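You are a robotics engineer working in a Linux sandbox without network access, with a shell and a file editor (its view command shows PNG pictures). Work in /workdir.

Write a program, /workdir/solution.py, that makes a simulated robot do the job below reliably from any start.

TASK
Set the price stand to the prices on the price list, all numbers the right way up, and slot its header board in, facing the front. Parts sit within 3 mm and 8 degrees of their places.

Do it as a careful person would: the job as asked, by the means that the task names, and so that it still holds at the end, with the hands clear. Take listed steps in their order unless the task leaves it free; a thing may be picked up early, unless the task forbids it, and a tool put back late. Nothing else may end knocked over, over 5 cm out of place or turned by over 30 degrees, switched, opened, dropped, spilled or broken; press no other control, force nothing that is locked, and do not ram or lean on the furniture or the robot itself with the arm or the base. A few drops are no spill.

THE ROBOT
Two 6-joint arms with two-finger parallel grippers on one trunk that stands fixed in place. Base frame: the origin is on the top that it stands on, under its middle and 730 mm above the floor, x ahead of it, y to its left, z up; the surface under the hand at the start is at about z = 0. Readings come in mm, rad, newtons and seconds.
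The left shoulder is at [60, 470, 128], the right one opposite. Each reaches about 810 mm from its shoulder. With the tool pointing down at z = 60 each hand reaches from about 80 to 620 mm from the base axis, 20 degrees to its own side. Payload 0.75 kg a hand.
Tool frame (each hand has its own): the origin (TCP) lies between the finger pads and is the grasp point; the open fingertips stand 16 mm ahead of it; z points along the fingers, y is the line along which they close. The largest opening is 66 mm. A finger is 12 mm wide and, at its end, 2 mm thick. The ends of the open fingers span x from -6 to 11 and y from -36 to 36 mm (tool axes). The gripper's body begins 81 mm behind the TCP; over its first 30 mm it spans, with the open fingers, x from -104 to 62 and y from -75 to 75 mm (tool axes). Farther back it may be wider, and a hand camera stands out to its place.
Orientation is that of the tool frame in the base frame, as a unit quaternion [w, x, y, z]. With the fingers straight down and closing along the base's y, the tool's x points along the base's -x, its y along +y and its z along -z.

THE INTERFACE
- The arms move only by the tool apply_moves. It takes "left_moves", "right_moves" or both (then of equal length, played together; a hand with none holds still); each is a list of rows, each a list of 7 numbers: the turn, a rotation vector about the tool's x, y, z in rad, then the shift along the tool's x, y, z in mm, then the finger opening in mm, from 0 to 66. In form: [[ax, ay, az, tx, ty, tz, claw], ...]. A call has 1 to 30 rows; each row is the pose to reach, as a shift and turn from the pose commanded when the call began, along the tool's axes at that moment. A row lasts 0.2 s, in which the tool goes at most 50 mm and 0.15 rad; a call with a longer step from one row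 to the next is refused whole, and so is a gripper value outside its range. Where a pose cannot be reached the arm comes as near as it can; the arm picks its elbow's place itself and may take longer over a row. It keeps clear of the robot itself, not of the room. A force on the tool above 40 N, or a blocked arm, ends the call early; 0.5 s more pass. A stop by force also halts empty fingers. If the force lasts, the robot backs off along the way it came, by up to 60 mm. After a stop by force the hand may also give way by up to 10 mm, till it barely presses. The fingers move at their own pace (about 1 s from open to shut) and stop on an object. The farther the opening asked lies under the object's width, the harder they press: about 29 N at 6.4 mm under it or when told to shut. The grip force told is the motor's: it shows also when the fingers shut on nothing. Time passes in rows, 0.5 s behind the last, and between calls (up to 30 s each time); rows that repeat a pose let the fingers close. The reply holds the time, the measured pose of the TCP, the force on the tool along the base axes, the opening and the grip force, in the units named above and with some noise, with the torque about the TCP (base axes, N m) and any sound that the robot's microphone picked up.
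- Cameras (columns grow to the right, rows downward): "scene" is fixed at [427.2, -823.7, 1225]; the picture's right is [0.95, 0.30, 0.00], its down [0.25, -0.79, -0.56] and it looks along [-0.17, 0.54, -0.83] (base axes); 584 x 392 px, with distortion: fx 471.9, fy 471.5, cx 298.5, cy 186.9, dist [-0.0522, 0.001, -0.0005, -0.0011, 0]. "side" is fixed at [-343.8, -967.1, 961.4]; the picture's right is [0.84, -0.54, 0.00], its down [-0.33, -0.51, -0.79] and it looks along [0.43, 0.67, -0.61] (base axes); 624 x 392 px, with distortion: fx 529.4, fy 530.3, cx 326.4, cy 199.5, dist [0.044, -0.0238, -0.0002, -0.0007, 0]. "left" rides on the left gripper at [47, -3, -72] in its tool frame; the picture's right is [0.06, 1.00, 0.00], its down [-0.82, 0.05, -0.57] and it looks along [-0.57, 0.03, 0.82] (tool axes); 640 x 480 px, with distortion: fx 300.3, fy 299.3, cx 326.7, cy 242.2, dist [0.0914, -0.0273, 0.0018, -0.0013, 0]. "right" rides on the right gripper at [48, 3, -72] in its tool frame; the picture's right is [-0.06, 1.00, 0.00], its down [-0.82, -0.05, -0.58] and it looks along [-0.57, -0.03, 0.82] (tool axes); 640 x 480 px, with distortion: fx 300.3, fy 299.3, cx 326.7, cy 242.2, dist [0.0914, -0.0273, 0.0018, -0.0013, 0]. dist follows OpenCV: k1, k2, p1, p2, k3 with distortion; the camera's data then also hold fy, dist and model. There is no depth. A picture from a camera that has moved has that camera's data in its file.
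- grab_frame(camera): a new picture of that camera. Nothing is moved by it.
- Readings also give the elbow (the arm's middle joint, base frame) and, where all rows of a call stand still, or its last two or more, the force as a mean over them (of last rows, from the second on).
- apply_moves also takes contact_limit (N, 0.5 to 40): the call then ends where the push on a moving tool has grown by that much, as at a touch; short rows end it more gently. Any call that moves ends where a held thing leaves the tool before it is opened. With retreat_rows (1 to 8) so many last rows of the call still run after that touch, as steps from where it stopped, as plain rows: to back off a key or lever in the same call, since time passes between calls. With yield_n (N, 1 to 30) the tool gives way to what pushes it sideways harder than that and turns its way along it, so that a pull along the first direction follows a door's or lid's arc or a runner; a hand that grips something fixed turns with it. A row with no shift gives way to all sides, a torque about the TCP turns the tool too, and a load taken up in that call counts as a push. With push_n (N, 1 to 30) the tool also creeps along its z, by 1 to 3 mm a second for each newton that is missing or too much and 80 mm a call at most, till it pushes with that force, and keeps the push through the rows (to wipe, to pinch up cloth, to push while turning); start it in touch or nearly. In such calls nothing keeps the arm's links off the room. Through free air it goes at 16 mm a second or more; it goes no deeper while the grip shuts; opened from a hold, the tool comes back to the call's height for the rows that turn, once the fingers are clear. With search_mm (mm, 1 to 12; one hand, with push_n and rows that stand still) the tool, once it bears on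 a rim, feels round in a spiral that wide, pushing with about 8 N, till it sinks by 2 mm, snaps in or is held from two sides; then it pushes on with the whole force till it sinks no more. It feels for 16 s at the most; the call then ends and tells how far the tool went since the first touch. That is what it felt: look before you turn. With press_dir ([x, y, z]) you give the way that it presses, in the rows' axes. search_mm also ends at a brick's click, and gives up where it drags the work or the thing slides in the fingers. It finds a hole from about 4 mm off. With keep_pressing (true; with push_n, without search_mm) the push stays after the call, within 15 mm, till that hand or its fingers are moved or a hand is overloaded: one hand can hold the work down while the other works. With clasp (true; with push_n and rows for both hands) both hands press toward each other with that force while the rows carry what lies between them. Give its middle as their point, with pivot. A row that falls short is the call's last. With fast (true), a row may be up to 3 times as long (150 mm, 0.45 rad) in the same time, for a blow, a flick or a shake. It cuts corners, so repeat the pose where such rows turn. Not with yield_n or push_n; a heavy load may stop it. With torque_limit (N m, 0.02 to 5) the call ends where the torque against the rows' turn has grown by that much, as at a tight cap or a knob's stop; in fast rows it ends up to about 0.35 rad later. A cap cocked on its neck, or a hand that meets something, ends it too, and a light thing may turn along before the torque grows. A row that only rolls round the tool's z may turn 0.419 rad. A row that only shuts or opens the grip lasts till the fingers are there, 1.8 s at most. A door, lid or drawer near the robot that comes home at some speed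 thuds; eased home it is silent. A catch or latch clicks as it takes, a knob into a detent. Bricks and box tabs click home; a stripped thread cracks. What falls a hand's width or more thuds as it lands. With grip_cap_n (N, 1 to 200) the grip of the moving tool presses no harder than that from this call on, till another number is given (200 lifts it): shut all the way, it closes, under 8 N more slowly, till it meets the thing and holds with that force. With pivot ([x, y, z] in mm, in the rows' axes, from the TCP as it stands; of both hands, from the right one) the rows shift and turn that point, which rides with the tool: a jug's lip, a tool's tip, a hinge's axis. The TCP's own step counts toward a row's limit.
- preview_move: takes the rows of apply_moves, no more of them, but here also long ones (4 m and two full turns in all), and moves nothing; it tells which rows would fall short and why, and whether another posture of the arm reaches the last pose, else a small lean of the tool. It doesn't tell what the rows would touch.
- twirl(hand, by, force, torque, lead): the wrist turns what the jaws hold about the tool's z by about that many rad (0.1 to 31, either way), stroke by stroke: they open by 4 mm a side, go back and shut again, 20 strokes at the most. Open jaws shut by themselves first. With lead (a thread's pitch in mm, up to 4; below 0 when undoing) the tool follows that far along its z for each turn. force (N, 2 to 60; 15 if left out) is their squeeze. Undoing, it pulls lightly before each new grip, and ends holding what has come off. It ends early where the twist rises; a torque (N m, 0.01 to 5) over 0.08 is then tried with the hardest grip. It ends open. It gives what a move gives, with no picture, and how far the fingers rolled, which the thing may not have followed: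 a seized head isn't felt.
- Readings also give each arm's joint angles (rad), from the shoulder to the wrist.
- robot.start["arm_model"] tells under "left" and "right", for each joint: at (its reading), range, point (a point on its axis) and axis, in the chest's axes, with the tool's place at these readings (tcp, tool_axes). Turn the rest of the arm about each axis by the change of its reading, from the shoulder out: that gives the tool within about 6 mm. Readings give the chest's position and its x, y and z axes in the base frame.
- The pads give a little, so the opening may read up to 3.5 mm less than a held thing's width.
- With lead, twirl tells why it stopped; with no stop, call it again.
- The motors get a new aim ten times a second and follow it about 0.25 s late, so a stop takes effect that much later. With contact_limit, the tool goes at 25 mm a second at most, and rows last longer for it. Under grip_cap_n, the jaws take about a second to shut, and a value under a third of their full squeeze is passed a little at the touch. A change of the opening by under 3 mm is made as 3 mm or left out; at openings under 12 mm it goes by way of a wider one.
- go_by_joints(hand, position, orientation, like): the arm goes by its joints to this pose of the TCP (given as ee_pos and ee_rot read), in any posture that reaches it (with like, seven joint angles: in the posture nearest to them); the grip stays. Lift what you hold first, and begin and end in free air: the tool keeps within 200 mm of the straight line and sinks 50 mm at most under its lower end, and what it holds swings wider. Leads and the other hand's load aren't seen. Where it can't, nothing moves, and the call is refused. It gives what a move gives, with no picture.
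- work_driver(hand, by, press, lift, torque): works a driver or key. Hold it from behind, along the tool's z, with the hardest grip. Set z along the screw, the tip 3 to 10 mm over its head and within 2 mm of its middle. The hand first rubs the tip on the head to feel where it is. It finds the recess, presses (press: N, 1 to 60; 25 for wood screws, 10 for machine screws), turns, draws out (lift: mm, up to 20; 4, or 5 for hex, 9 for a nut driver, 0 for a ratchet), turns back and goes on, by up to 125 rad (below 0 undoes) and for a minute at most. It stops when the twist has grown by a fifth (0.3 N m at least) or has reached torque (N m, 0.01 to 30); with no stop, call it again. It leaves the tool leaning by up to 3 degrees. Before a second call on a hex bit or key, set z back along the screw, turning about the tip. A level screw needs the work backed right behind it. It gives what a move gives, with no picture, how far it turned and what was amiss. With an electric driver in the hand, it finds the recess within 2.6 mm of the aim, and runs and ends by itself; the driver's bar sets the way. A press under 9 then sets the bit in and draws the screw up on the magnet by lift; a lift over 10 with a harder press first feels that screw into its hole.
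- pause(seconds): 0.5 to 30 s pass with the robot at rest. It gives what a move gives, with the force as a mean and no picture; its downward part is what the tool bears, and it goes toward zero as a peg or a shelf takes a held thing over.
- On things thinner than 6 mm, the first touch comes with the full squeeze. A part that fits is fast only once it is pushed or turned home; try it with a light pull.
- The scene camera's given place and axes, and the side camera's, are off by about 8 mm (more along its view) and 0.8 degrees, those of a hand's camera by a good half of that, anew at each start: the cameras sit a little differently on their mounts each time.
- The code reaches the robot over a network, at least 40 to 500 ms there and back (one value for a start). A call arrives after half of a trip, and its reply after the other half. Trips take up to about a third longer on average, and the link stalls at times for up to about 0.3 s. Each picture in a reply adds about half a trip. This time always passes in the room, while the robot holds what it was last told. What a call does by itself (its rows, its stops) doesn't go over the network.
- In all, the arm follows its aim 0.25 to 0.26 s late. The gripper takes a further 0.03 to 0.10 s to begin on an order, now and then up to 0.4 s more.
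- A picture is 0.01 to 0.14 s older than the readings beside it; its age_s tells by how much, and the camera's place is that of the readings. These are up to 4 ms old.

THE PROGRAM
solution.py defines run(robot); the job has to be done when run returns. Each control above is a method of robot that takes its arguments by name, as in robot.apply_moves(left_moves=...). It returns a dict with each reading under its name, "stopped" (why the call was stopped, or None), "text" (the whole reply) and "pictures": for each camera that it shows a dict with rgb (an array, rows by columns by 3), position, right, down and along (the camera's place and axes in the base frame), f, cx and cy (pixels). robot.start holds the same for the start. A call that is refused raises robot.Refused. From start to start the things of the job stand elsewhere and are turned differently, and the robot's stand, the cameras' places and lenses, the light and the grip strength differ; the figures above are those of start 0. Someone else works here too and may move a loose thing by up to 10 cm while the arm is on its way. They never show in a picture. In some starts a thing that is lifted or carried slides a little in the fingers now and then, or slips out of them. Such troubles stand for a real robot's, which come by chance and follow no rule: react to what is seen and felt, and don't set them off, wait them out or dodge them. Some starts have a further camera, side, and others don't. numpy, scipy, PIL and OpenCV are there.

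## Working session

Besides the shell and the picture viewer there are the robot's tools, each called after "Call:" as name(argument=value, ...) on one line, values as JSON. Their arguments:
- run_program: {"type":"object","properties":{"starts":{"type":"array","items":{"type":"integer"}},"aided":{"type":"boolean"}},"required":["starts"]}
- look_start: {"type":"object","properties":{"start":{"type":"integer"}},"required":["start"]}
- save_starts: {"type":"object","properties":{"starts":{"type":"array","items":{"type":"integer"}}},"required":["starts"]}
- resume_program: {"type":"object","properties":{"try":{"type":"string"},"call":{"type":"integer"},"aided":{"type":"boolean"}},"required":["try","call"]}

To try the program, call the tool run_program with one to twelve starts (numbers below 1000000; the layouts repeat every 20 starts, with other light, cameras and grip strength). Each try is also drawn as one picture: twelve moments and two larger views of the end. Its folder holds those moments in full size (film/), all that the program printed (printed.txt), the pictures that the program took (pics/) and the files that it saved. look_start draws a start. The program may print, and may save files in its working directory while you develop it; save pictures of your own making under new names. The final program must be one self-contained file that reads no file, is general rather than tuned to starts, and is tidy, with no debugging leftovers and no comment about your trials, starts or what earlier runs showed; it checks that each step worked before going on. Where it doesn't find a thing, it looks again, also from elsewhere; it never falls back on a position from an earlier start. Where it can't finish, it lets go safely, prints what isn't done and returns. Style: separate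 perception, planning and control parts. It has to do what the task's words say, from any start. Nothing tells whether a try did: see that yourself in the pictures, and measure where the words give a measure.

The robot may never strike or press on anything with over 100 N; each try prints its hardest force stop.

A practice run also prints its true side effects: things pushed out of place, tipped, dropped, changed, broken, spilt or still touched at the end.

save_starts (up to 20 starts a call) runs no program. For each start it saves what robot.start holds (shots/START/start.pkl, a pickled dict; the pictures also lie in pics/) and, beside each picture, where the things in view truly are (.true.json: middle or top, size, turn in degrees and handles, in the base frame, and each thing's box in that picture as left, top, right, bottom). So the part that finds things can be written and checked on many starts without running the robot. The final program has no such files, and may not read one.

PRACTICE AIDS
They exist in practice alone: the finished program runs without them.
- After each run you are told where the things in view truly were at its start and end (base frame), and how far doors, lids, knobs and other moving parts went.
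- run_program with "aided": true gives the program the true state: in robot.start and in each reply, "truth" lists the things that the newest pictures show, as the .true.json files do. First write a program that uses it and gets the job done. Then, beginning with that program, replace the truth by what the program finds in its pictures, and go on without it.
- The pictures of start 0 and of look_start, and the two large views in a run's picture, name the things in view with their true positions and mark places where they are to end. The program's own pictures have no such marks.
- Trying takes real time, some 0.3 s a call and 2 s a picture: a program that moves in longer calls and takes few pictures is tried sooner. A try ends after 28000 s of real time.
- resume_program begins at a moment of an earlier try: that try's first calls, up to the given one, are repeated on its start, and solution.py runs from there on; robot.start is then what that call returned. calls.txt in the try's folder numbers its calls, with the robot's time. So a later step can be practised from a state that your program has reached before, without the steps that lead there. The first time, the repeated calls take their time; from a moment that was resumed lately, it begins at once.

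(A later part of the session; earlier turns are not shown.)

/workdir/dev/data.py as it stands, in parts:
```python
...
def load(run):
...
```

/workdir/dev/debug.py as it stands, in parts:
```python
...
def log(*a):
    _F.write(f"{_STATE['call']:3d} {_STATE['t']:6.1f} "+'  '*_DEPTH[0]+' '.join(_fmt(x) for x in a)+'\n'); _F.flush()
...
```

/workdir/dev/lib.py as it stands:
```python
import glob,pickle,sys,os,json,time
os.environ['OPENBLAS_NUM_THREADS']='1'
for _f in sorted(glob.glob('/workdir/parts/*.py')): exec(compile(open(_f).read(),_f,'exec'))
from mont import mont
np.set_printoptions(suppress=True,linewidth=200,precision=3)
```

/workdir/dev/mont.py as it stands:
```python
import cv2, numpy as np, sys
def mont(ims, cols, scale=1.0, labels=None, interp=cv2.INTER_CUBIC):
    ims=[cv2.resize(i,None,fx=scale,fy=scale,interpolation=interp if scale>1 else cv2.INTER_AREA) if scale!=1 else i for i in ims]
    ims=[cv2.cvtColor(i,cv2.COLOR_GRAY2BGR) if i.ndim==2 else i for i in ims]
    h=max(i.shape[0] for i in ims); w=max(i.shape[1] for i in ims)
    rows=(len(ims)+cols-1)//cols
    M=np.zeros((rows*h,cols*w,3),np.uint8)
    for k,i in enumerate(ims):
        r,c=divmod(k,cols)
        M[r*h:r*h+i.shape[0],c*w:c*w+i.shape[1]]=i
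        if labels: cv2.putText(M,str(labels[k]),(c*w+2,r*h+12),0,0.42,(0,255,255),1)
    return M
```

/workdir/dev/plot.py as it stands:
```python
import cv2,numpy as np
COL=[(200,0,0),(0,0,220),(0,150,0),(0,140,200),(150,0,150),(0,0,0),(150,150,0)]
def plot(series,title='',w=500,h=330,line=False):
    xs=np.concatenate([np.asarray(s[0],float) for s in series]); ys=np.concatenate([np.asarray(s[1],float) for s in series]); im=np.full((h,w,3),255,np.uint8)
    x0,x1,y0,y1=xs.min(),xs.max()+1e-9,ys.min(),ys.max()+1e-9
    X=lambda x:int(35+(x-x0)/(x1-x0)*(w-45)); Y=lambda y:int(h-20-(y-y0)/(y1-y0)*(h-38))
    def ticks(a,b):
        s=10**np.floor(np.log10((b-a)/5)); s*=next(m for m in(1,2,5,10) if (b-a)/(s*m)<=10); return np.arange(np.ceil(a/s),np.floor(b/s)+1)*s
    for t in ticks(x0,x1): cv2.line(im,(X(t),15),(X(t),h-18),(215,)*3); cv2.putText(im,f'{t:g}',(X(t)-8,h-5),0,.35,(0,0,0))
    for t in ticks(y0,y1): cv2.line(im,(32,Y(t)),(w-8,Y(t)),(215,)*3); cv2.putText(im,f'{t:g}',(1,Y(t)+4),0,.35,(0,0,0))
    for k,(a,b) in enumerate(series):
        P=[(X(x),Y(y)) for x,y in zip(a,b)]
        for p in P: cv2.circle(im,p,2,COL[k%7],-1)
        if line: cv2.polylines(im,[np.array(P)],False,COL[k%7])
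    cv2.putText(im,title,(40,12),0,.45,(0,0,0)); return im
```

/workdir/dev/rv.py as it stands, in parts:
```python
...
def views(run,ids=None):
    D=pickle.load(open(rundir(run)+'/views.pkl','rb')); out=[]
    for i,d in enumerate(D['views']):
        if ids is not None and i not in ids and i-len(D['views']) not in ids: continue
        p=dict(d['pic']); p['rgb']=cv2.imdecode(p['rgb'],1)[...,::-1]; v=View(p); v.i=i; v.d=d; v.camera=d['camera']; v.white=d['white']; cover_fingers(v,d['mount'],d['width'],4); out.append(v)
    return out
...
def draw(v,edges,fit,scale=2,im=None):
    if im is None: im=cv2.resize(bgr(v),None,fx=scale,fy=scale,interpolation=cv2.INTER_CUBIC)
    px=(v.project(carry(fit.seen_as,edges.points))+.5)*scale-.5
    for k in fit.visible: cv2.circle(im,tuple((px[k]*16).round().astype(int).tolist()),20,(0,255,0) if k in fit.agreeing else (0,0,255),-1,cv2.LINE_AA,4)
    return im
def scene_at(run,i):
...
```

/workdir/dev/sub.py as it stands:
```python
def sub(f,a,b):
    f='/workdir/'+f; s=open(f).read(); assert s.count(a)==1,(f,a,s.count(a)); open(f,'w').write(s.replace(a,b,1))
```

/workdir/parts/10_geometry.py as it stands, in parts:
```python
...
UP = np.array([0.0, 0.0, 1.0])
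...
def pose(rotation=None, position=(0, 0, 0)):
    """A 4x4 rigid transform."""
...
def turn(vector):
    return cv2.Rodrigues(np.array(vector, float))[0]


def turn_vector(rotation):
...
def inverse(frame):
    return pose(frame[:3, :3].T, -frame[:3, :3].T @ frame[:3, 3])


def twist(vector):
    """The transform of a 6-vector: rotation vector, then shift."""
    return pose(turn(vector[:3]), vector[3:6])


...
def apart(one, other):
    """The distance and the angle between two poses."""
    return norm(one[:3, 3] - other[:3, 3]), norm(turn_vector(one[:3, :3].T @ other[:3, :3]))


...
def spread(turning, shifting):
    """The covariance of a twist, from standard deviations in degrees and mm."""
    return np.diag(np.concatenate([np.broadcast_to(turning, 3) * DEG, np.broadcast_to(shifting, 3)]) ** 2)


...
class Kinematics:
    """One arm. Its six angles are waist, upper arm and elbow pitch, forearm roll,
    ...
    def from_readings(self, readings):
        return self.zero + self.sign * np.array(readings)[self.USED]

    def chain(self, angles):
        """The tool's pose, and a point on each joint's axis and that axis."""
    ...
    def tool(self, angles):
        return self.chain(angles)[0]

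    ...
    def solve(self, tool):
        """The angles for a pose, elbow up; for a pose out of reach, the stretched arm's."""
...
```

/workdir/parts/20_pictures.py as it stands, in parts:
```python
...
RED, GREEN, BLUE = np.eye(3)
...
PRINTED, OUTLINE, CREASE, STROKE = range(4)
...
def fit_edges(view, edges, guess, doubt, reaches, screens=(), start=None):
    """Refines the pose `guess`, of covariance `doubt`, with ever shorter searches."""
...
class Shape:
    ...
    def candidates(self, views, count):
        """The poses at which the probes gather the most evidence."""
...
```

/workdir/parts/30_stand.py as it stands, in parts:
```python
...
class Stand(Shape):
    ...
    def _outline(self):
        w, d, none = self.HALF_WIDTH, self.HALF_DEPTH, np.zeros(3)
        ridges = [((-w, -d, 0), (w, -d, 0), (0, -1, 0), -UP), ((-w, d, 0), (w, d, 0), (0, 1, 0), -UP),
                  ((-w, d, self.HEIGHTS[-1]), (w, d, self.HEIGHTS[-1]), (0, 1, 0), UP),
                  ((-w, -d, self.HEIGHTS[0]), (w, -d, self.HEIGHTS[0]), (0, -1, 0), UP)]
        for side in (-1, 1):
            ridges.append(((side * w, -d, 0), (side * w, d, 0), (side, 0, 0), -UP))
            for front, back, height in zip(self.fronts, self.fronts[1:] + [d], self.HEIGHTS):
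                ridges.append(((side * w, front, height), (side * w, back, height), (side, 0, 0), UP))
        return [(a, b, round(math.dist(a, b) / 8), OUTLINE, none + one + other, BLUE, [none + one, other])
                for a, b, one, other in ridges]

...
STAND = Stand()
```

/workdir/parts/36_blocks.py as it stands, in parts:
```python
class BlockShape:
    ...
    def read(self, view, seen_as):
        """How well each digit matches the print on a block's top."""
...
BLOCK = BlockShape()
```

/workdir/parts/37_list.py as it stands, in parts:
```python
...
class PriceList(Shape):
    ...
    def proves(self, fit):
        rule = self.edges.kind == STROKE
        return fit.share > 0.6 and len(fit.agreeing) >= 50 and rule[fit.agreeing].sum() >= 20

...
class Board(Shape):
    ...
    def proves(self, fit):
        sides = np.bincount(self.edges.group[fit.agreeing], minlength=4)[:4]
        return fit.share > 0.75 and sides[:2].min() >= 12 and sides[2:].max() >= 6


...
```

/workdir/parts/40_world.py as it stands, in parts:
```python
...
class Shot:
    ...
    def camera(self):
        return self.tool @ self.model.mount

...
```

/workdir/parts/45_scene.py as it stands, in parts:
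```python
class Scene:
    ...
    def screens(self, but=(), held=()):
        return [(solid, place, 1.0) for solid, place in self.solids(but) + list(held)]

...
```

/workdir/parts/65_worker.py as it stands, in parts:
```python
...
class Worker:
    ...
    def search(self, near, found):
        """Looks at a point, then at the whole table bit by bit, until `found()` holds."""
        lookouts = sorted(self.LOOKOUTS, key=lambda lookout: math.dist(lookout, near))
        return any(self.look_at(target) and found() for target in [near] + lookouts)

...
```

Call:
run_program(starts=[100,101,108,114], aided=true)

```text
start 100: the program ran to its end; ended at 893 s after 406 calls; force stops 0; side effects: none; picture: runs/012_start100/film.png
truly, at the start (base frame, mm): price stand middle [329.0, -97.0, 28.0], turned -78.0 degrees; number two block middle [184.0, -419.0, 16.0], turned -116.0 degrees; number seven block middle [298.0, -343.0, 16.0], turned 0.0 degrees; number zero block middle [335.0, -399.0, 16.0], turned -75.0 degrees; number three block middle [402.0, 139.0, 16.0], turned -47.0 degrees; number two block middle [151.0, -19.0, 16.0], turned 171.0 degrees; number zero block middle [130.0, -197.0, 16.0], turned 35.0 degrees; number eight block middle [393.0, 73.0, 16.0], turned -100.0 degrees; number six block middle [281.0, 70.0, 16.0], turned 38.0 degrees; number zero block middle [109.0, 132.0, 16.0], turned 12.0 degrees; number one block middle [170.0, -329.0, 16.0], turned 18.0 degrees; number zero block middle [455.0, 97.0, 16.0], turned -162.0 degrees; number eight block middle [223.0, -277.0, 16.0], turned -74.0 degrees; number zero block middle [362.0, -324.0, 16.0], turned -123.0 degrees; header board middle [449.0, -383.0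, 39.0], turned -95.0 degrees; matcha bonbon middle [356.0, -511.0, 14.0], turned -90.0 degrees
truly, at the end (base frame, mm): price stand middle [329.0, -97.0, 28.0], turned -78.0 degrees; number two block middle [184.0, -419.0, 16.0], turned -116.0 degrees; number seven block middle [254.0, -153.0, 25.0], turned -78.0 degrees; number zero block middle [388.0, -93.0, 52.0], turned -78.0 degrees; number three block middle [295.0, -112.0, 34.0], turned -77.0 degrees; number two block middle [247.0, -123.0, 25.0], turned -77.0 degrees; number zero block middle [401.0, -153.0, 52.0], turned -78.0 degrees; number eight block middle [341.0, -102.0, 43.0], turned -77.0 degrees; number six block middle [348.0, -132.0, 43.0], turned -78.0 degrees; number zero block middle [308.0, -173.0, 34.0], turned -78.0 degrees; number one block middle [382.0, -62.0, 52.0], turned -78.0 degrees; number zero block middle [260.0, -183.0, 25.0], turned -78.0 degrees; number eight block middle [395.0, -123.0, 52.0], turned -78.0 degrees; number zero block middle [354.0, -163.0, 43.0], turned -78.0 degrees; header board middle [449.0, -383.0, 39.0], turned -95.0 degrees; white bonbon middle [300.0, -511.0, 14.0], turned -81.0 degrees
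Not done: a block is missing or out of reach

start 101: the program ran to its end; ended at 1293 s after 588 calls; force stops 0; side effects: none; picture: runs/012_start101/film.png
truly, at the start (base frame, mm): price stand middle [355.0, 11.0, 28.0], turned 175.0 degrees; number two block middle [185.0, -182.0, 16.0], turned -98.0 degrees; number seven block middle [274.0, -226.0, 16.0], turned 22.0 degrees; number zero block middle [241.0, -291.0, 16.0], turned -69.0 degrees; number three block middle [158.0, 222.0, 16.0], turned -68.0 degrees; number two block middle [153.0, 86.0, 16.0], turned -161.0 degrees; number zero block middle [199.0, -104.0, 16.0], turned 11.0 degrees; number eight block middle [363.0, 169.0, 16.0], turned -91.0 degrees; number six block middle [202.0, 157.0, 16.0], turned -23.0 degrees; number zero block middle [324.0, 285.0, 16.0], turned -31.0 degrees; number one block middle [225.0, -159.0, 16.0], turned -3.0 degrees; number zero block middle [439.0, 235.0, 16.0], turned -166.0 degrees; number eight block middle [293.0, -159.0, 16.0], turned -124.0 degrees; number zero block middle [330.0, -260.0, 16.0], turned -57.0 degrees; header board middle [433.0, -233.0, 39.0], turned -79.0 degrees; number nine block middle [345.0, -165.0, 16.0], turned -89.0 degrees
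truly, at the end (base frame, mm): price stand middle [355.0, 11.0, 28.0], turned 175.0 degrees; number two block middle [353.0, 97.0, 25.0], turned 175.0 degrees; number seven block middle [322.0, 99.0, 25.0], turned 175.0 degrees; number zero block middle [284.0, 6.0, 43.0], turned 176.0 degrees; number three block middle [350.0, 49.0, 34.0], turned 175.0 degrees; number two block middle [318.0, 52.0, 34.0], turned 176.0 degrees; number zero block middle [291.0, 102.0, 25.0], turned 175.0 degrees; number eight block middle [311.0, -44.0, 52.0], turned 176.0 degrees; number six block middle [314.0, 3.0, 43.0], turned 176.0 degrees; number zero block middle [342.0, -47.0, 52.0], turned 176.0 degrees; number one block middle [373.0, -49.0, 52.0], turned 176.0 degrees; number zero block middle [280.0, -42.0, 52.0], turned 176.0 degrees; number eight block middle [346.0, 1.0, 43.0], turned 176.0 degrees; number zero block middle [288.0, 54.0, 34.0], turned 175.0 degrees; header board middle [433.0, -233.0, 39.0], turned -79.0 degrees; white bonbon middle [300.0, -411.0, 14.0], turned -81.0 degrees

start 108: the program ran to its end; ended at 727 s after 319 calls; force stops 0; side effects: none; picture: runs/012_start108/film.png
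truly, at the start (base frame, mm): price stand middle [332.0, -87.0, 28.0], turned -93.0 degrees; number two block middle [280.0, -429.0, 16.0], turned -122.0 degrees; number seven block middle [154.0, -237.0, 16.0], turned -21.0 degrees; number zero block middle [411.0, -257.0, 16.0], turned -89.0 degrees; number three block middle [354.0, 194.0, 16.0], turned -113.0 degrees; number two block middle [276.0, 71.0, 16.0], turned 144.0 degrees; number zero block middle [135.0, -126.0, 16.0], turned -8.0 degrees; number eight block middle [395.0, 73.0, 16.0], turned -104.0 degrees; number six block middle [352.0, 66.0, 16.0], turned 17.0 degrees; number zero block middle [287.0, 179.0, 16.0], turned -24.0 degrees; number one block middle [273.0, -375.0, 16.0], turned -18.0 degrees; number zero block middle [418.0, 140.0, 16.0], turned -176.0 degrees; number eight block middle [280.0, -250.0, 16.0], turned -104.0 degrees; number zero block middle [270.0, -308.0, 16.0], turned -112.0 degrees; header board middle [426.0, -365.0, 39.0], turned -86.0 degrees; number four block middle [285.0, 125.0, 16.0], turned -2.0 degrees
truly, at the end (base frame, mm): price stand middle [332.0, -87.0, 28.0], turned -93.0 degrees; number two block middle [293.0, -124.0, 34.0], turned -93.0 degrees; number seven block middle [245.0, -122.0, 25.0], turned -94.0 degrees; number zero block middle [338.0, -158.0, 43.0], turned -93.0 degrees; number three block middle [294.0, -93.0, 34.0], turned -94.0 degrees; number two block middle [246.0, -90.0, 25.0], turned -93.0 degrees; number zero block middle [390.0, -99.0, 52.0], turned -93.0 degrees; number eight block middle [342.0, -96.0, 43.0], turned -93.0 degrees; number six block middle [340.0, -127.0, 43.0], turned -94.0 degrees; number zero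 block middle [243.0, -152.0, 25.0], turned -94.0 degrees; number one block middle [392.0, -68.0, 52.0], turned -93.0 degrees; number zero block middle [290.0, -155.0, 34.0], turned -94.0 degrees; number eight block middle [389.0, -130.0, 52.0], turned -93.0 degrees; number zero block middle [386.0, -161.0, 52.0], turned -93.0 degrees; header board middle [426.0, -365.0, 39.0], turned -86.0 degrees; white bonbon middle [300.0, -511.0, 14.0], turned -81.0 degrees

start 114: the program ran to its end; ended at 788 s after 395 calls; force stops 0; side effects: none; picture: runs/012_start114/film.png
truly, at the start (base frame, mm): price stand middle [357.0, -11.0, 28.0], turned 83.0 degrees; number two block middle [168.0, -307.0, 16.0], turned -55.0 degrees; number seven block middle [265.0, -216.0, 16.0], turned 7.0 degrees; number zero block middle [303.0, -295.0, 16.0], turned -132.0 degrees; number three block middle [177.0, 241.0, 16.0], turned -85.0 degrees; number two block middle [174.0, 120.0, 16.0], turned -172.0 degrees; number zero block middle [161.0, -129.0, 16.0], turned 37.0 degrees; number eight block middle [308.0, 153.0, 16.0], turned -47.0 degrees; number six block middle [181.0, 176.0, 16.0], turned 22.0 degrees; number zero block middle [222.0, 277.0, 16.0], turned 33.0 degrees; number one block middle [235.0, -268.0, 16.0], turned -11.0 degrees; number zero block middle [439.0, 178.0, 16.0], turned -159.0 degrees; number eight block middle [277.0, -163.0, 16.0], turned -82.0 degrees; number zero block middle [345.0, -239.0, 16.0], turned -77.0 degrees; header board middle [418.0, -254.0, 39.0], turned -90.0 degrees; number four block middle [285.0, 225.0, 16.0], turned -2.0 degrees
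truly, at the end (base frame, mm): price stand middle [356.0, -11.0, 28.0], turned 83.0 degrees; number two block middle [398.0, 24.0, 34.0], turned 83.0 degrees; number seven block middle [445.0, 18.0, 25.0], turned 83.0 degrees; number zero block middle [401.0, 54.0, 34.0], turned 83.0 degrees; number three block middle [394.0, -7.0, 34.0], turned 83.0 degrees; number two block middle [442.0, -13.0, 25.0], turned 83.0 degrees; number zero block middle [353.0, 60.0, 43.0], turned 83.0 degrees; number eight block middle [347.0, -1.0, 43.0], turned 83.0 degrees; number six block middle [350.0, 29.0, 43.0], turned 84.0 degrees; number zero block middle [299.0, 5.0, 52.0], turned 83.0 degrees; number one block middle [295.0, -26.0, 52.0], turned 83.0 degrees; number zero block middle [449.0, 49.0, 25.0], turned 83.0 degrees; number eight block middle [303.0, 35.0, 52.0], turned 83.0 degrees; number zero block middle [306.0, 66.0, 52.0], turned 83.0 degrees; header board middle [418.0, -254.0, 39.0], turned -90.0 degrees; white bonbon middle [300.0, -411.0, 14.0], turned -81.0 degrees
```

```bash
cd /workdir && cat > dev/sm.sh <<'E'
#!/bin/bash
for d in /workdir/runs/$1*; do echo "== $(basename $d) takes $(grep -c '> take' $d/log.txt) relays $(grep -c '> set_down' $d/log.txt) lowers $(grep -c '\. lower' $d/log.txt) looks $(grep -c '> look_at' $d/log.txt) $(grep END $d/log.txt)"; grep -E '!!!|STOPPED|REMARK|Traceback|Error' $d/log.txt | cut -c1-${2:-170}; grep map_anew $d/log.txt | tail -n +3 | cut -c1-90; done
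E
chmod +x dev/sm.sh; dev/sm.sh 012
```

```text
== 012_start100 takes 18 relays 2 lowers 28 looks 23 406  892.6 END cpu 46.11
113  228.2   !!! Setback the block has gone
218  444.0   !!! Setback the block wasn't gripped
267  545.2   !!! Setback the block wasn't gripped
284  594.2   !!! Setback the block wasn't gripped
405  888.4 !!! Stuck a block is missing or out of reach
== 012_start101 takes 17 relays 4 lowers 38 looks 54 588 1292.5 END cpu 82.70
333  709.7   !!! Setback the block didn't go in
432  963.6   !!! Setback the block didn't go in
263  519.6         < map_anew price stand P(354.9,11.5,0.7 yaw175.4 tilt0.3) = <price stan
277  557.5         < map_anew price stand P(354.8,11.4,0.6 yaw175.4 tilt0.3) = <price stan
291  595.5         < map_anew price stand P(354.7,11.4,0.5 yaw175.4 tilt0.3) = <price stan
305  633.6         < map_anew price stand P(354.7,11.3,0.5 yaw175.4 tilt0.3) = <price stan
319  671.8         < map_anew price stand P(354.6,11.3,0.5 yaw175.4 tilt0.3) = <price stan
333  709.7         < map_anew price stand P(354.7,11.3,0.4 yaw175.4 tilt0.3) = <price stan
362  772.3         < map_anew price stand P(354.6,11.3,0.5 yaw175.4 tilt0.3) = <price stan
376  810.4         < map_anew price stand P(354.6,11.3,0.5 yaw175.4 tilt0.3) = <price stan
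390  848.5         < map_anew price stand P(354.6,11.2,0.4 yaw175.4 tilt0.3) = <price stan
404  886.9         < map_anew price stand P(354.6,11.2,0.5 yaw175.4 tilt0.3) = <price stan
418  925.1         < map_anew price stand P(354.6,11.2,0.4 yaw175.4 tilt0.3) = <price stan
432  963.6         < map_anew price stand P(354.7,11.2,0.4 yaw175.4 tilt0.2) = <price stan
461 1026.7         < map_anew price stand P(354.7,11.3,0.5 yaw175.4 tilt0.3) = <price stan
== 012_start108 takes 14 relays 1 lowers 31 looks 0 319  726.9 END cpu 32.81
== 012_start114 takes 14 relays 0 lowers 40 looks 1 395  787.6 END cpu 33.52
272  551.6   !!! Setback the block has gone
```

```bash
cd /workdir && grep -B12 "wasn't gripped" runs/012_start100/log.txt | cut -c1-190 | head -42; grep -A14 "^2[45][0-9].*> insert" runs/012_start101/log.txt | cut -c1-190 | head -30
```

```text
208  420.3 < insert = None 
208  420.3 < choose = [<6 P(208.6,30.4,-0.0 yaw35.3 tilt0.0)> [2 1] T(G(R P(-2.4,0.0,31.5 yaw-0.0 tilt180.0) o42 c0.04) o34 c0.17 via None)] 
208  420.3 > take <6 P(208.6,30.4,-0.0 yaw35.3 tilt0.0)> G(R P(-2.4,0.0,31.5 yaw-0.0 tilt180.0) o42 c0.04)
210  431.4   . follow r P(206.6,29.0,75.5 yaw35.3 tilt180.0) err [1.1, -0.4, -0.2] 0.26 F [-4.0, -13.0, -2.0] w 41.80
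211  431.4   PIC 43 right
211  431.4     sees price stand 6 slip [0.1, -0.0, -0.0] [0.1, 0.0, 0.2]
212  433.6   . follow r P(206.3,29.1,63.1 yaw35.1 tilt179.8) err [1.4, 1.2, 0.9] 0.19 F [-0.0, 0.0, 4.0] w 41.80
213  435.2   . sink_to r P(206.3,29.1,57.1 yaw35.1 tilt179.8) err [-0.2, -1.7, -2.2] 0.10 F [1.0, 0.0, 2.0] w 41.80
214  436.8   . sink_to r P(206.3,29.1,53.1 yaw35.1 tilt179.8) err [-0.5, -2.3, -1.6] 0.40 F [-2.0, -11.0, -0.0] w 41.80
215  438.4   . sink_to r P(206.3,29.1,52.1 yaw35.1 tilt179.8) err [-0.7, -0.4, -1.0] 0.54 F [-4.0, -13.0, -0.0] w 41.80
216  440.2   . sink_to r P(206.3,29.1,31.1 yaw35.1 tilt179.8) err [0.4, 3.3, 4.0] 0.66 F [-0.0, 1.0, 4.0] w 41.80
218  444.0   . follow r P(206.8,32.4,80.0 yaw35.7 tilt179.5) err [0.6, 0.3, -2.2] 0.42 F [1.0, 6.0, -3.0] w 41.80
218  444.0   !!! Setback the block wasn't gripped
--
258  522.6   < block_in_hole [3 3] 1 = True 
258  522.6 < insert = None 
258  522.6 < choose = [<0 P(106.6,130.8,-0.0 yaw11.3 tilt0.0)> [1 0] T(G(R P(-0.0,-0.5,31.5 yaw-90.0 tilt165.0) o42 c1.11) o34 c1.98 via None)] 
258  522.6 > take <0 P(106.6,130.8,-0.0 yaw11.3 tilt0.0)> G(R P(-0.0,-0.5,31.5 yaw-90.0 tilt165.0) o42 c1.11)
260  534.2   . follow r P(106.7,130.3,75.5 yaw-78.7 tilt165.0) err [1.4, -0.4, 0.2] 0.39 F [-2.0, -18.0, -2.0] w 41.80
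261  534.2   PIC 51 right
261  534.2     sees 0 slip [0.1, 0.2, -0.1] [-0.2, 0.2, -0.2]
262  536.3   . follow r P(106.8,130.2,63.5 yaw-78.8 tilt164.8) err [0.2, -1.2, -1.9] 0.33 F [-1.0, -8.0, 1.0] w 41.80
263  538.0   . sink_to r P(106.8,130.2,57.5 yaw-78.8 tilt164.8) err [0.3, -1.3, -0.7] 0.56 F [-2.0, -10.0, 1.0] w 41.80
264  539.6   . sink_to r P(106.8,130.2,53.5 yaw-78.8 tilt164.8) err [0.3, -0.9, -1.6] 0.61 F [-1.0, -13.0, -0.0] w 41.80
265  541.3   . sink_to r P(106.8,130.2,31.5 yaw-78.8 tilt164.8) err [1.0, 1.6, 4.7] 0.08 F [0.0, -1.0, 3.0] w 41.80
267  545.2   . follow r P(107.8,131.7,79.3 yaw-78.6 tilt165.0) err [0.3, -0.7, -7.0] 0.78 F [0.0, 2.0, -4.0] w 41.80
267  545.2   !!! Setback the block wasn't gripped
--
271  559.9 > take <0 P(106.3,130.8,-0.0 yaw11.2 tilt0.0)> G(R P(-0.0,-5.2,30.3 yaw90.0 tilt165.0) o42 c1.41)
272  565.8   . follow l P(285.0,400.0,210.0 yaw90.0 tilt180.0) err [1.3, 1.0, -1.1] 0.40 F [-6.0, 0.0, -4.0] w 65.80
275  580.0   . follow r P(107.4,125.7,74.3 yaw101.2 tilt165.0) err [-0.1, -0.2, 0.0] 0.24 F [0.0, -1.0, 3.0] w 41.80
276  580.0   PIC 53 right
276  580.0     sees 0 slip [-0.0, 0.0, -0.0] [-0.0, -0.1, 0.2]
277  582.1   . follow r P(107.4,125.7,62.3 yaw101.2 tilt165.0) err [-0.9, -0.1, -0.9] 0.21 F [-0.0, 3.0, 3.0] w 41.80
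278  583.7   . sink_to r P(107.4,125.7,56.3 yaw101.2 tilt165.0) err [-1.1, 0.6, -0.3] 0.37 F [-0.0, 3.0, 4.0] w 41.80
279  585.4   . sink_to r P(107.4,125.7,52.3 yaw101.2 tilt165.0) err [-1.5, -1.3, -1.7] 0.46 F [0.0, 5.0, 3.0] w 41.80
280  587.0   . sink_to r P(107.4,125.7,51.3 yaw101.2 tilt165.0) err [0.1, -2.3, -3.8] 0.75 F [-3.0, -16.0, 0.0] w 41.80
281  588.7   . sink_to r P(107.4,125.7,50.8 yaw101.2 tilt165.0) err [0.7, 0.3, -2.1] 0.79 F [-4.0, -15.0, -1.0] w 41.80
282  590.4   . sink_to r P(107.4,125.7,30.3 yaw101.2 tilt165.0) err [1.1, 3.0, 4.6] 0.37 F [2.0, 2.0, 3.0] w 41.80
284  594.2   . follow r P(108.4,128.7,79.9 yaw101.4 tilt164.8) err [-0.2, -0.4, -5.4] 0.51 F [1.0, -0.0, -6.0] w 41.80
284  594.2   !!! Setback the block wasn't gripped
250  485.6 > insert right [0 1]
252  495.3   . follow r P(322.6,92.8,77.0 yaw85.2 tilt157.3) err [-0.6, 0.1, 1.6] 0.42 F [1.0, 1.0, 4.0] w 20.90
253  495.3     PIC 47 right
253  495.3       sees  slip [0.0, 0.0, 0.0] [0.0, 0.0, 0.0]
253  495.3       block track 7 Fit(56/56 P(-5.1,-14.7,105.4 yaw177.4 tilt168.0)) [0.9, -0.0, -0.3, -0.1, 0.3, 0.9] 0.97
253  495.3   < measure_load right = True P(-5.7,0.1,28.8 yaw-89.8 tilt156.5) 
253  495.3   > locate price stand [355.1, 11.1, 0.3]
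253  495.3     > search [355.1, 11.1, 0.3] function
253  495.3       > look_at [355.1, 11.1, 0.3]
254  498.9         . follow r P(350.3,-8.7,177.8 yaw90.0 tilt170.0) err [1.2, -0.7, -3.5] 0.45 F [1.0, 3.0, -4.0] w 20.90
255  498.9         PIC 48 right
255  498.9           sees price stand 9 slip [0.1, -0.0, -0.0] [0.2, 0.2, -0.2]
255  498.9       < look_at = True 
255  498.9       < find price stand 1 = False 
255  498.9       > look_at [290.0, 0.0, 15.0]
```

```bash
cd /workdir && python3 - <<'E'
import re,glob,numpy as np
for f in sorted(glob.glob('runs/012*/log.txt')):
    L=open(f).read().split('\n'); out=[]
    for i,l in enumerate(L):
        if '. lower' in l and 'sink_to' in L[i-1]:
            n=0
            while 'sink_to' in L[i-1-n]: n+=1
            g=lambda s:re.search(r'err (\[.*?\] \S+)',s).group(1)
            out.append(f"{l[:3]} n{n} {g(L[i-1])} -> {g(l)}"+(f" -> {g(L[i+1])}" if '. lower' in L[i+1] else ' FAIL'))
    if '114' in f or '101' in f: print(f); print('\n'.join(out))
E
```

```text
runs/012_start101/log.txt
 49 n2 [-0.2, -0.0, 0.3] 0.71 -> [-0.4, -0.0, 1.1] 0.75 -> [0.1, -0.5, -0.3] 0.84
 67 n2 [-0.1, -0.2, -0.6] 0.07 -> [-0.3, -0.2, 0.2] 0.26 -> [-0.5, -0.0, 0.2] 0.35
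 85 n2 [0.3, -0.1, 1.7] 0.42 -> [0.1, 0.2, 0.8] 0.40 -> [0.1, -0.1, 0.2] 0.31
103 n2 [-0.6, 0.3, -0.3] 0.31 -> [-0.7, 0.1, 0.1] 0.32 -> [-0.7, -0.3, -0.2] 0.36
122 n2 [-0.3, -0.1, 1.0] 0.27 -> [-0.2, 0.2, -0.6] 0.23 -> [-0.0, 0.2, -0.5] 0.28
144 n4 [0.4, -0.0, -3.9] 1.14 -> [0.4, 0.3, 4.2] 1.04 FAIL
151 n2 [0.2, -0.0, 2.6] 0.64 -> [1.2, 2.0, 5.4] 0.15 FAIL
158 n2 [-0.5, 0.7, 0.7] 0.44 -> [-0.7, -0.3, 3.7] 0.50 FAIL
165 n2 [-0.6, 0.0, -0.1] 0.44 -> [-0.6, -0.3, 1.0] 0.46 -> [-0.8, -0.5, 0.3] 0.40
184 n3 [-0.7, -0.4, -2.9] 0.26 -> [-0.6, -0.1, 2.6] 0.25 FAIL
192 n3 [-0.6, -0.5, -1.2] 0.77 -> [1.0, 1.9, 4.8] 0.41 FAIL
199 n2 [-0.5, 0.4, -0.5] 0.54 -> [0.1, -0.4, -1.0] 0.66 -> [0.0, -0.5, 0.5] 0.68
218 n2 [0.4, -0.0, 0.2] 0.52 -> [0.8, -0.3, 0.7] 0.51 -> [0.2, -0.8, -0.3] 0.53
238 n2 [0.6, -0.0, 0.7] 0.56 -> [0.0, -0.6, -1.0] 0.54 -> [0.2, -0.6, 0.4] 0.55
469 n2 [-0.2, -0.1, 0.4] 0.35 -> [0.1, -0.6, -1.0] 0.29 -> [0.0, -0.5, 0.9] 0.27
489 n2 [0.3, 0.0, -0.3] 0.28 -> [-0.2, 0.1, 0.2] 0.14 -> [-0.0, -0.1, -0.6] 0.24
526 n2 [-0.3, -0.1, 0.9] 0.28 -> [-0.3, -0.1, 4.5] 0.11 FAIL
533 n2 [-0.3, -0.3, -0.4] 0.14 -> [-0.2, -1.2, 2.5] 0.18 FAIL
541 n3 [-0.3, -0.2, 0.1] 0.37 -> [-0.3, 0.0, 4.5] 0.40 FAIL
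548 n2 [0.3, -0.6, 0.4] 0.27 -> [-0.4, -1.2, 0.4] 0.23 -> [-0.3, -1.3, -0.1] 0.16
583 n2 [-0.4, -0.0, 0.1] 0.37 -> [-0.2, 0.0, 0.7] 0.32 -> [-0.2, 0.3, -1.0] 0.23
runs/012_start114/log.txt
 49 n4 [-0.0, -0.4, -2.6] 0.85 -> [1.3, -1.8, 4.6] 0.55 FAIL
 56 n2 [-0.5, -0.0, -2.2] 0.30 -> [0.2, -0.4, 3.3] 0.47 FAIL
 63 n2 [0.0, 0.7, -1.8] 0.44 -> [0.2, 0.1, 3.1] 0.60 FAIL
 70 n2 [0.1, 0.5, -1.4] 0.46 -> [-0.1, 0.1, 3.3] 0.40 FAIL
 77 n2 [0.5, 0.1, 0.4] 0.45 -> [0.7, 0.1, -0.2] 0.62 -> [0.7, 0.1, 2.0] 0.69
 96 n2 [0.1, -0.1, -1.6] 0.60 -> [-0.1, -0.7, 1.6] 0.60 -> [0.1, -0.7, -1.1] 0.79
116 n2 [-0.3, 0.4, 0.0] 1.02 -> [-0.6, 0.2, -0.8] 0.86 -> [-0.6, 0.1, 0.6] 0.64
134 n2 [0.6, 0.1, -1.3] 0.26 -> [0.4, -0.4, 2.5] 0.29 -> [0.4, -0.2, -0.4] 0.27
152 n2 [-0.4, 0.5, -0.4] 0.66 -> [-0.3, -0.3, 0.2] 0.81 -> [-0.2, -0.3, 0.6] 0.91
170 n2 [-0.3, -0.1, 0.7] 0.06 -> [-0.2, 0.2, -0.9] 0.14 -> [-0.3, 0.4, 0.9] 0.10
192 n3 [-0.2, -0.8, -0.7] 0.88 -> [1.3, 1.8, 5.1] 0.45 FAIL
199 n2 [0.5, 0.6, 2.6] 0.19 -> [0.4, 0.7, 3.6] 0.25 FAIL
208 n4 [-0.1, 0.1, -3.7] 0.63 -> [0.0, 0.8, 3.5] 0.50 FAIL
215 n2 [-0.7, -0.2, -0.4] 0.47 -> [-0.1, -0.0, 2.9] 0.47 FAIL
222 n2 [0.5, 0.4, -1.3] 0.33 -> [0.5, 0.3, 3.4] 0.30 FAIL
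229 n2 [-0.4, -0.4, -2.4] 0.41 -> [-0.3, -0.4, 2.0] 0.57 -> [-0.2, -0.2, -1.0] 0.45
248 n2 [0.2, -0.5, -1.4] 0.40 -> [-0.2, 0.0, 1.4] 0.38 -> [-0.1, 0.2, 0.8] 0.38
266 n2 [0.0, 0.2, 0.6] 0.16 -> [-0.5, -0.1, -1.3] 0.30 -> [-0.4, -0.1, 0.1] 0.31
292 n4 [-0.0, -0.4, -2.7] 0.78 -> [0.7, 1.0, 3.6] 0.50 FAIL
301 n4 [0.3, -0.7, -3.1] 0.34 -> [1.2, 0.5, 3.2] 0.32 FAIL
310 n4 [-0.1, -0.1, -2.0] 0.67 -> [1.1, 1.2, 4.4] 0.26 FAIL
317 n2 [0.7, -0.4, -0.1] 0.50 -> [0.3, -0.3, -0.1] 0.61 -> [0.6, 0.2, 0.7] 0.63
338 n4 [0.2, -0.8, -3.0] 0.53 -> [0.6, 0.1, 4.2] 0.30 FAIL
345 n2 [0.1, 0.5, 1.1] 0.41 -> [1.3, 2.7, 5.8] 0.66 FAIL
352 n2 [-0.4, -0.6, -1.4] 0.44 -> [-0.0, -0.3, 0.9] 0.48 -> [0.1, -0.5, 0.4] 0.32
372 n3 [-0.8, -0.4, -1.4] 0.62 -> [0.3, 0.6, 1.4] 0.74 -> [0.1, 0.7, 1.3] 0.80
390 n2 [-0.3, 0.2, 0.6] 0.35 -> [-0.4, -0.8, -0.7] 0.27 -> [-0.5, -0.6, 0.2] 0.31
```

```bash
cd /workdir/dev && cat > moves.py <<'E'
from lib import *
import re
def moves(run):
    d=glob.glob(f'/workdir/runs/{run}')[0]; C=pickle.load(open(d+'/calls.pkl','rb'))['calls']; S=pickle.load(open(d+'/views.pkl','rb'))['start']
    tag={int(l[:3] if l[3]==' ' else l[:4]):l.split()[3] for l in open(d+'/log.txt') if ' . ' in l}
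    K={s:Kinematics(S['arm_model'][s],S['chest position'][2]) for s in('left','right')}; aim={}; q={}; out=[]
    for i,(n,k,r) in enumerate(C):
        if n=='grab_frame': continue
        q1={s:K[s].solve(pose(K[s].tool(K[s].from_readings(r[s+'_joint angles']))[:3,:3],r[s+'_ee_pos'])) for s in K}
        if n=='go_by_joints':
            w,x,y,z=k['orientation']; aim[k['hand']]=pose(Rotation.from_quat([x,y,z,w]).as_matrix(),k['position'])
        if n=='apply_moves':
            s='left' if 'left_moves' in k else 'right'; A=[aim[s]@twist(np.array(row[:6])) for row in k[s+'_moves']]
            out.append(dict(i=i+1,tag=tag.get(i+1,''),side=s,K=K[s],q0=q[s],q=q1[s],c0=K[s].solve(aim[s]),cs=np.array([K[s].solve(a) for a in A]),aim=A[-1],F=np.array(r[s+'_force']),w=r[s+'_gripper_width'])); aim[s]=A[-1]
        q=q1
    return out
E
cat > t16.py <<'E'
from moves import *
from plot import plot
ims=[]
for run in ('012_start100','012_start114'):
    M=[m for m in moves(run) if m['side']=='right']
    for j in (1,2,4):
        ser=[]
        for tags in (('follow',),('sink_to','lower')):
            for sg in (1,-1):
                X=[m for m in M if m['tag'] in tags and sg*(m['q']-m['q0'])[j]>0.003 and len(m['cs'])<10]
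                lever=lambda m:(lambda t,p,a:(np.cross(p[4]-p,UP)*a).sum(1))(*m['K'].chain(m['q']))[1]
                ser.append(([-lever(m) if j==1 else m['i'] for m in X],[(m['cs'][-1]-m['q'])[j]*1e3 for m in X]))
        ims.append(plot(ser,f'{run} j{j} follow+ blue, - red; sink+ green, - orange',520,360))
cv2.imwrite('../v/a.png',np.vstack([np.hstack(ims[:3]),np.hstack(ims[3:])]))
E
python3 t16.py
```

```text
(no output)
```

View /workdir/v/a.png

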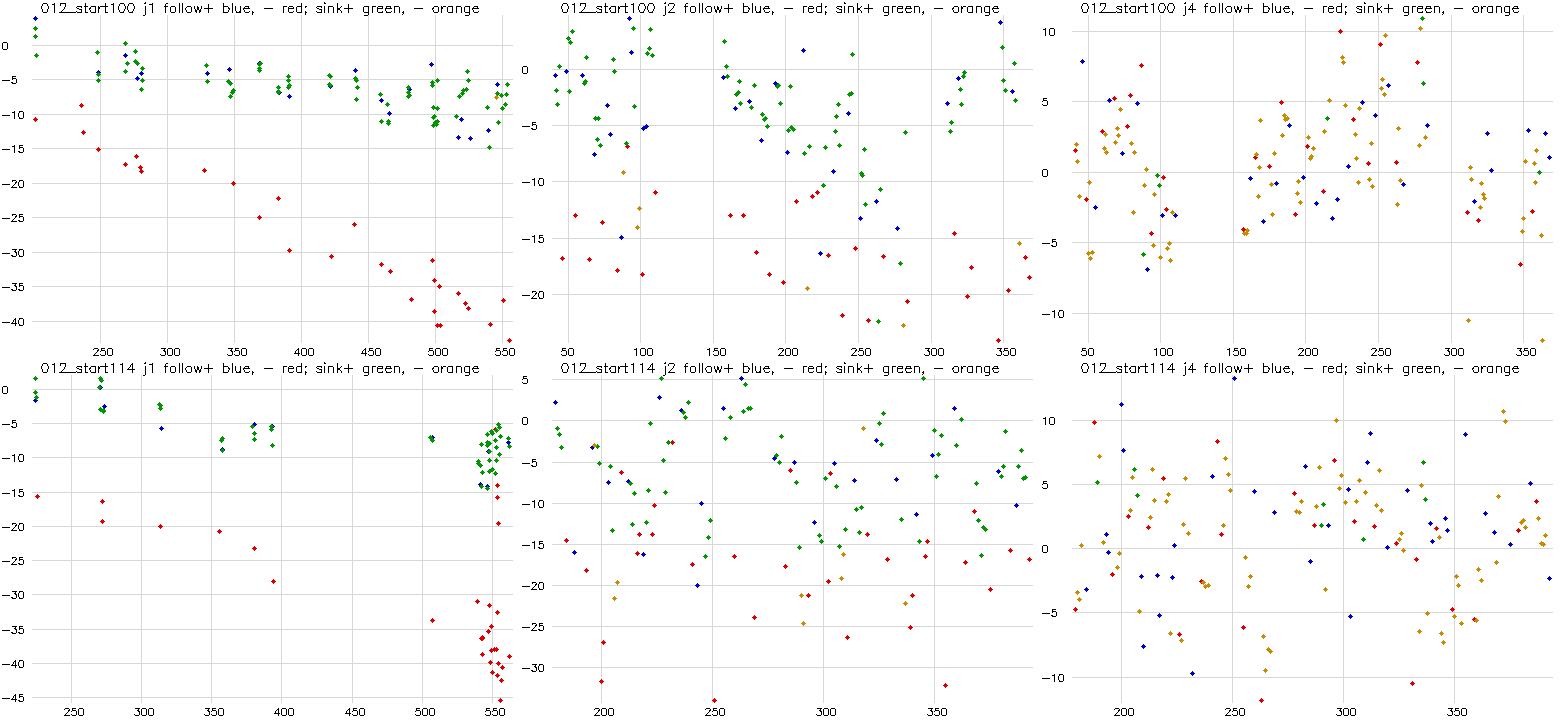

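```bash
cd /workdir/dev && cat > t17.py <<'E'
from moves import *
from plot import plot
M=[m for m in moves('012_start101') if m['side']=='right']; K=M[0]['K']
q=np.array([m['q'] for m in M]); A=[m['aim'] for m in M]
def score(Rs): return (np.array([K.solve(pose(R,a[:3,3])) for R,a in zip(Rs,A)])-q).std(0)*1e3
print('none',score([a[:3,:3] for a in A]))
for th in (0.003,0.005,0.01,0.02):
    cur=np.eye(3); Rs=[]
    for m in M:
        for c in m['cs']:
            R=K.tool(c)[:3,:3]
            if norm(turn_vector(cur.T@R))>th: cur=R
        Rs.append(cur)
    print('thr',th,score(Rs))
# executed orientation estimate: wrist lags zero
E=[]
for m in M:
    d=np.zeros(3)
    for _ in range(2):
        f=lambda d:(K.solve(pose(turn(d)@m['aim'][:3,:3],m['aim'][:3,3]))-m['q'])[3:]
        J=np.array([(f(d+e*1e-4)-f(d))/1e-4 for e in np.eye(3)]).T; d=d-np.linalg.solve(J,f(d))
    E.append(turn(d)@m['aim'][:3,:3])
def quat(R): x=Rotation.from_matrix(R).as_quat(); return x*np.sign(x[1])
reps={'quat':quat,'z':lambda R:R[:,2],'xyz':lambda R:Rotation.from_matrix(R@np.diag([1,-1,-1])).as_euler('xyz'),'XYZ':lambda R:Rotation.from_matrix(R@np.diag([1,-1,-1])).as_euler('XYZ'),'rv':lambda R:Rotation.from_matrix(R).as_rotvec()}
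for n,f in reps.items():
    a=np.array([f(x[:3,:3]) for x in A]); e=np.clip(np.array([f(R) for R in E])-a,-.02,.02); e-=e.mean(0)
    keep=np.r_[True,np.abs(np.diff(a,axis=0)).max(1)>1e-6]; a=a[keep]; e=e[keep]
    for j in range(a.shape[1]):
        fr=np.arange(20,300,.25); p=np.abs(np.exp(2j*np.pi*fr[:,None]*a[:,j])@e[:,j])/len(a)/e[:,j].std()
        print(n,j,'std',(e[:,j].std()*1e3).round(1),'freq',fr[p.argmax()],p.max().round(2))
E
python3 t17.py
```

```text
none [ 4.238 10.916  8.925  2.978  4.853  6.426]
thr 0.003 [ 4.246 10.802  8.917  3.025  4.843  6.57 ]
thr 0.005 [ 4.267 10.812  8.946  2.989  4.856  6.565]
thr 0.01 [ 4.296 10.663  8.863  3.038  4.993  6.599]
thr 0.02 [ 4.56  10.087 12.729  4.083 10.335  8.383]
quat 0 std 2.3 freq 66.75 0.37
quat 1 std 2.1 freq 165.75 0.4
quat 2 std 1.4 freq 132.5 0.25
quat 3 std 1.5 freq 185.75 0.31
z 0 std 2.8 freq 20.0 0.25
z 1 std 2.9 freq 95.0 0.31
z 2 std 0.8 freq 133.0 0.33
xyz 0 std 3.6 freq 29.5 0.2
xyz 1 std 2.9 freq 94.25 0.3
xyz 2 std 6.5 freq 40.75 0.33
XYZ 0 std 3.0 freq 98.25 0.3
XYZ 1 std 2.8 freq 20.0 0.25
XYZ 2 std 6.4 freq 78.5 0.32
rv 0 std 6.9 freq 25.75 0.41
rv 1 std 7.3 freq 108.5 0.27
rv 2 std 4.2 freq 133.5 0.22
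```

```bash
cd /workdir/dev && cat > t18.py <<'E'
from rv import *
run=sys.argv[1]; ims=[]
for v in views(run,[int(a) for a in sys.argv[2:]]):
    S,M,d=scene_at(run,v.i); place=S.stand
    held=[(BLOCK.solid,d['tool']@d['load'][1])] if d['load'] else []
    scr=[(s,inverse(place)@w,m) for s,w,m in S.screens([STAND],held)]
    fit=fit_edges(v,STAND.edges,inverse(v.camera)@place,spread(1,3),(12,8,4,2),STAND.screens+scr)
    marks=np.isin(STAND.edges.kind,(PRINTED,STROKE))
    print(v.i,len(fit.agreeing),len(fit.visible),marks[fit.agreeing].sum(),marks[fit.visible].sum(),STAND.proves(fit),[apart(c,place) for c in STAND.candidates([v],3)])
    ims.append(draw(v,STAND.edges,fit,1.25))
cv2.imwrite('../v/a.png',np.hstack(ims))
E
python3 t18.py 012_start101 47 48
```

```text
47 53 79 49 50 True [(np.float64(69.09450563958286), np.float64(1.54628100344433)), (np.float64(80.72277981722787), np.float64(1.6859073436038765)), (np.float64(51.372468840974655), np.float64(1.1972151530454636))]
48 185 188 145 148 True [(np.float64(3.1834049421686346), np.float64(0.010451035968390244)), (np.float64(41.562719457522626), np.float64(0.08026420604816352)), (np.float64(73.02301520654991), np.float64(0.05936213411138258))]
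```

View /workdir/v/a.png

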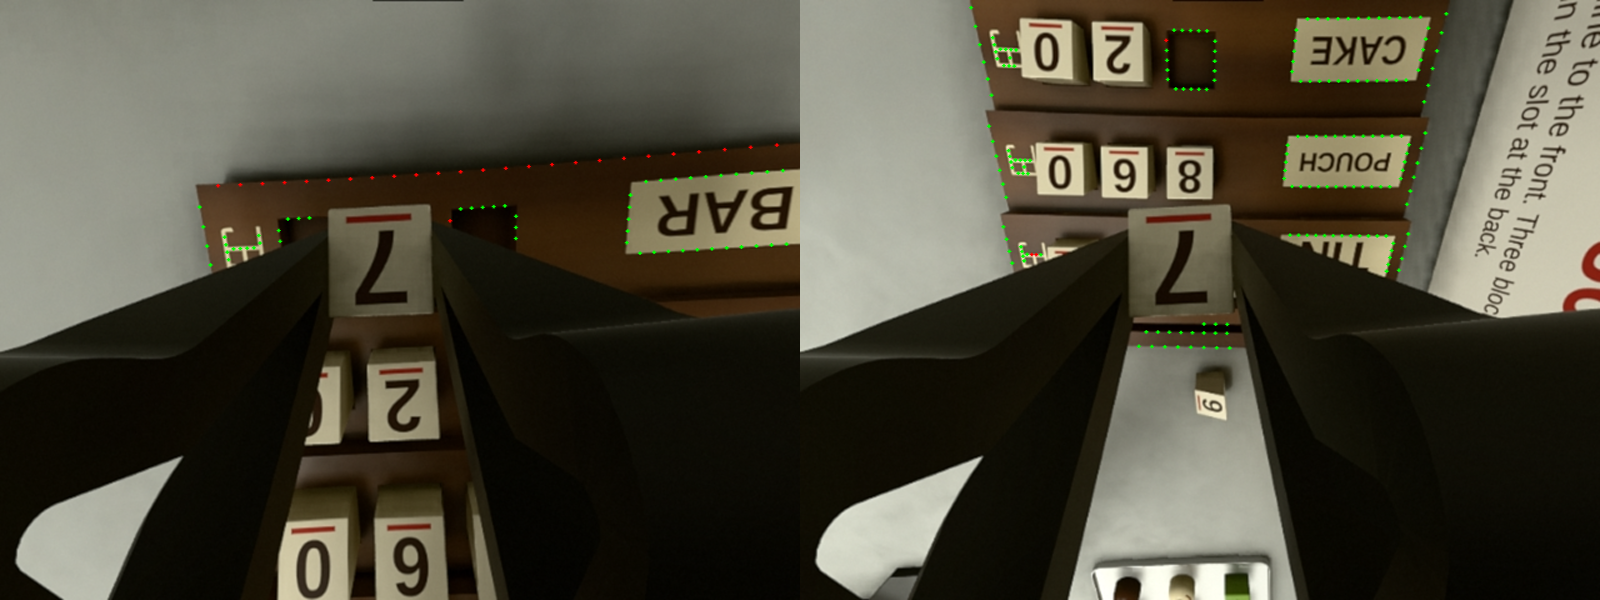

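```bash
cd /workdir/dev && python3 - <<'E'
from sub import sub
sub('parts/30_stand.py',"OUTLINE, none + one + other, BLUE, [none + one, other])","OUTLINE, none + one + other, BLUE - 0.6 * RED, [none + one, other])")
E
python3 t18.py 012_start101 47 48; python3 - <<'E'
from rv import *
v=views('012_start101',[48])[0]; S,M,d=scene_at('012_start101',48)
for place in STAND.candidates([v],3):
    scr=[(s,inverse(place)@w,m) for s,w,m in S.screens([STAND])]
    for reaches in ((16,10,6,3,2),(8,5,3,2)):
        fit=fit_edges(v,STAND.edges,inverse(v.camera)@place,spread((1.5, 1.5, 4), (9, 9, 4)),reaches,STAND.screens+scr); print(len(fit.agreeing),len(fit.visible),apart(v.camera@fit.seen_as,S.stand))
E
sed -n '/^255.*PIC 48/,/^264/p' ../runs/012_start101/log.txt | grep -E "sees|find" | cut -c1-120; grep -E "^(3[5-9][0-9]|40[0-9]).*(sees|choose)" ../runs/012_start100/log.txt | cut -c1-150 | head -20
```

```text
47 74 79 49 50 True [(np.float64(69.09450563958286), np.float64(1.54628100344433)), (np.float64(80.72277981722787), np.float64(1.6859073436038765)), (np.float64(51.372468840974655), np.float64(1.1972151530454636))]
48 185 188 145 148 True [(np.float64(3.1834049421686346), np.float64(0.010451035968390244)), (np.float64(41.562719457522626), np.float64(0.08026420604816352)), (np.float64(73.02301520654991), np.float64(0.05936213411138258))]
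197 221 (np.float64(0.8988143373376594), np.float64(0.0025794539837355754))
197 221 (np.float64(0.9005769366383288), np.float64(0.002606244141726636))
51 247 (np.float64(37.80546239853019), np.float64(0.09405588045047103))
51 245 (np.float64(39.54581831486723), np.float64(0.0735415038520048))
71 263 (np.float64(67.2303875845293), np.float64(0.041678247933985876))
39 262 (np.float64(73.17133102129031), np.float64(0.05484202947797078))
255  498.9           sees price stand 9 slip [0.1, -0.0, -0.0] [0.2, 0.2, -0.2]
255  498.9       < find price stand 1 = False 
257  502.2           sees price stand slip [0.1, 0.0, -0.0] [-0.2, -0.1, -0.3]
257  502.2       < find price stand 1 = False 
259  506.5           sees price stand slip [0.1, 0.0, 0.0] [0.2, 0.3, -0.1]
259  506.5       < find price stand 1 = False 
263  519.6           sees price stand 3 5 4 slip [-0.0, -0.0, 0.0] [-0.0, -0.3, 0.0]
263  519.6       < find price stand 1 = True 
355  761.0       sees price stand slip [0.1, 0.1, 0.1] [-0.1, 0.0, 0.5]
366  778.6     sees price stand slip [0.1, -0.0, 0.1] [-0.1, 0.1, 0.6]
366  778.6 < choose = None 
370  792.8       sees price stand 5 4 slip [0.1, 0.0, 0.1] [0.3, -0.2, -0.4]
370  792.8   < choose = None 
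372  795.8       sees price stand slip [0.1, 0.0, 0.1] [0.1, 0.1, 0.4]
372  795.8   < choose = None 
374  800.9       sees price stand 5 9 slip [-0.0, -0.1, -0.0] [0.0, -0.3, 0.1]
374  800.9   < choose = None 
376  806.0       sees price stand 5 4 slip [-0.1, -0.1, 0.0] [-0.2, 0.3, -0.0]
376  806.0   < choose = None 
378  810.4       sees price stand 5 slip [0.0, -0.1, 0.0] [-0.3, -0.1, 0.2]
378  810.4   < choose = None 
380  816.8       sees  slip [0.0, 0.0, 0.0] [0.0, 0.0, 0.0]
380  816.8   < choose = None 
382  820.3       sees  slip [0.0, 0.0, 0.0] [0.0, 0.0, 0.0]
382  820.3   < choose = None 
385  829.8       sees price stand 5 4 slip [-0.0, 0.0, 0.0] [0.2, 0.1, -0.2]
385  829.8   < choose = None 
388  839.7       sees price stand slip [-0.2, -0.1, -0.1] [-0.1, -0.2, 0.2]
```

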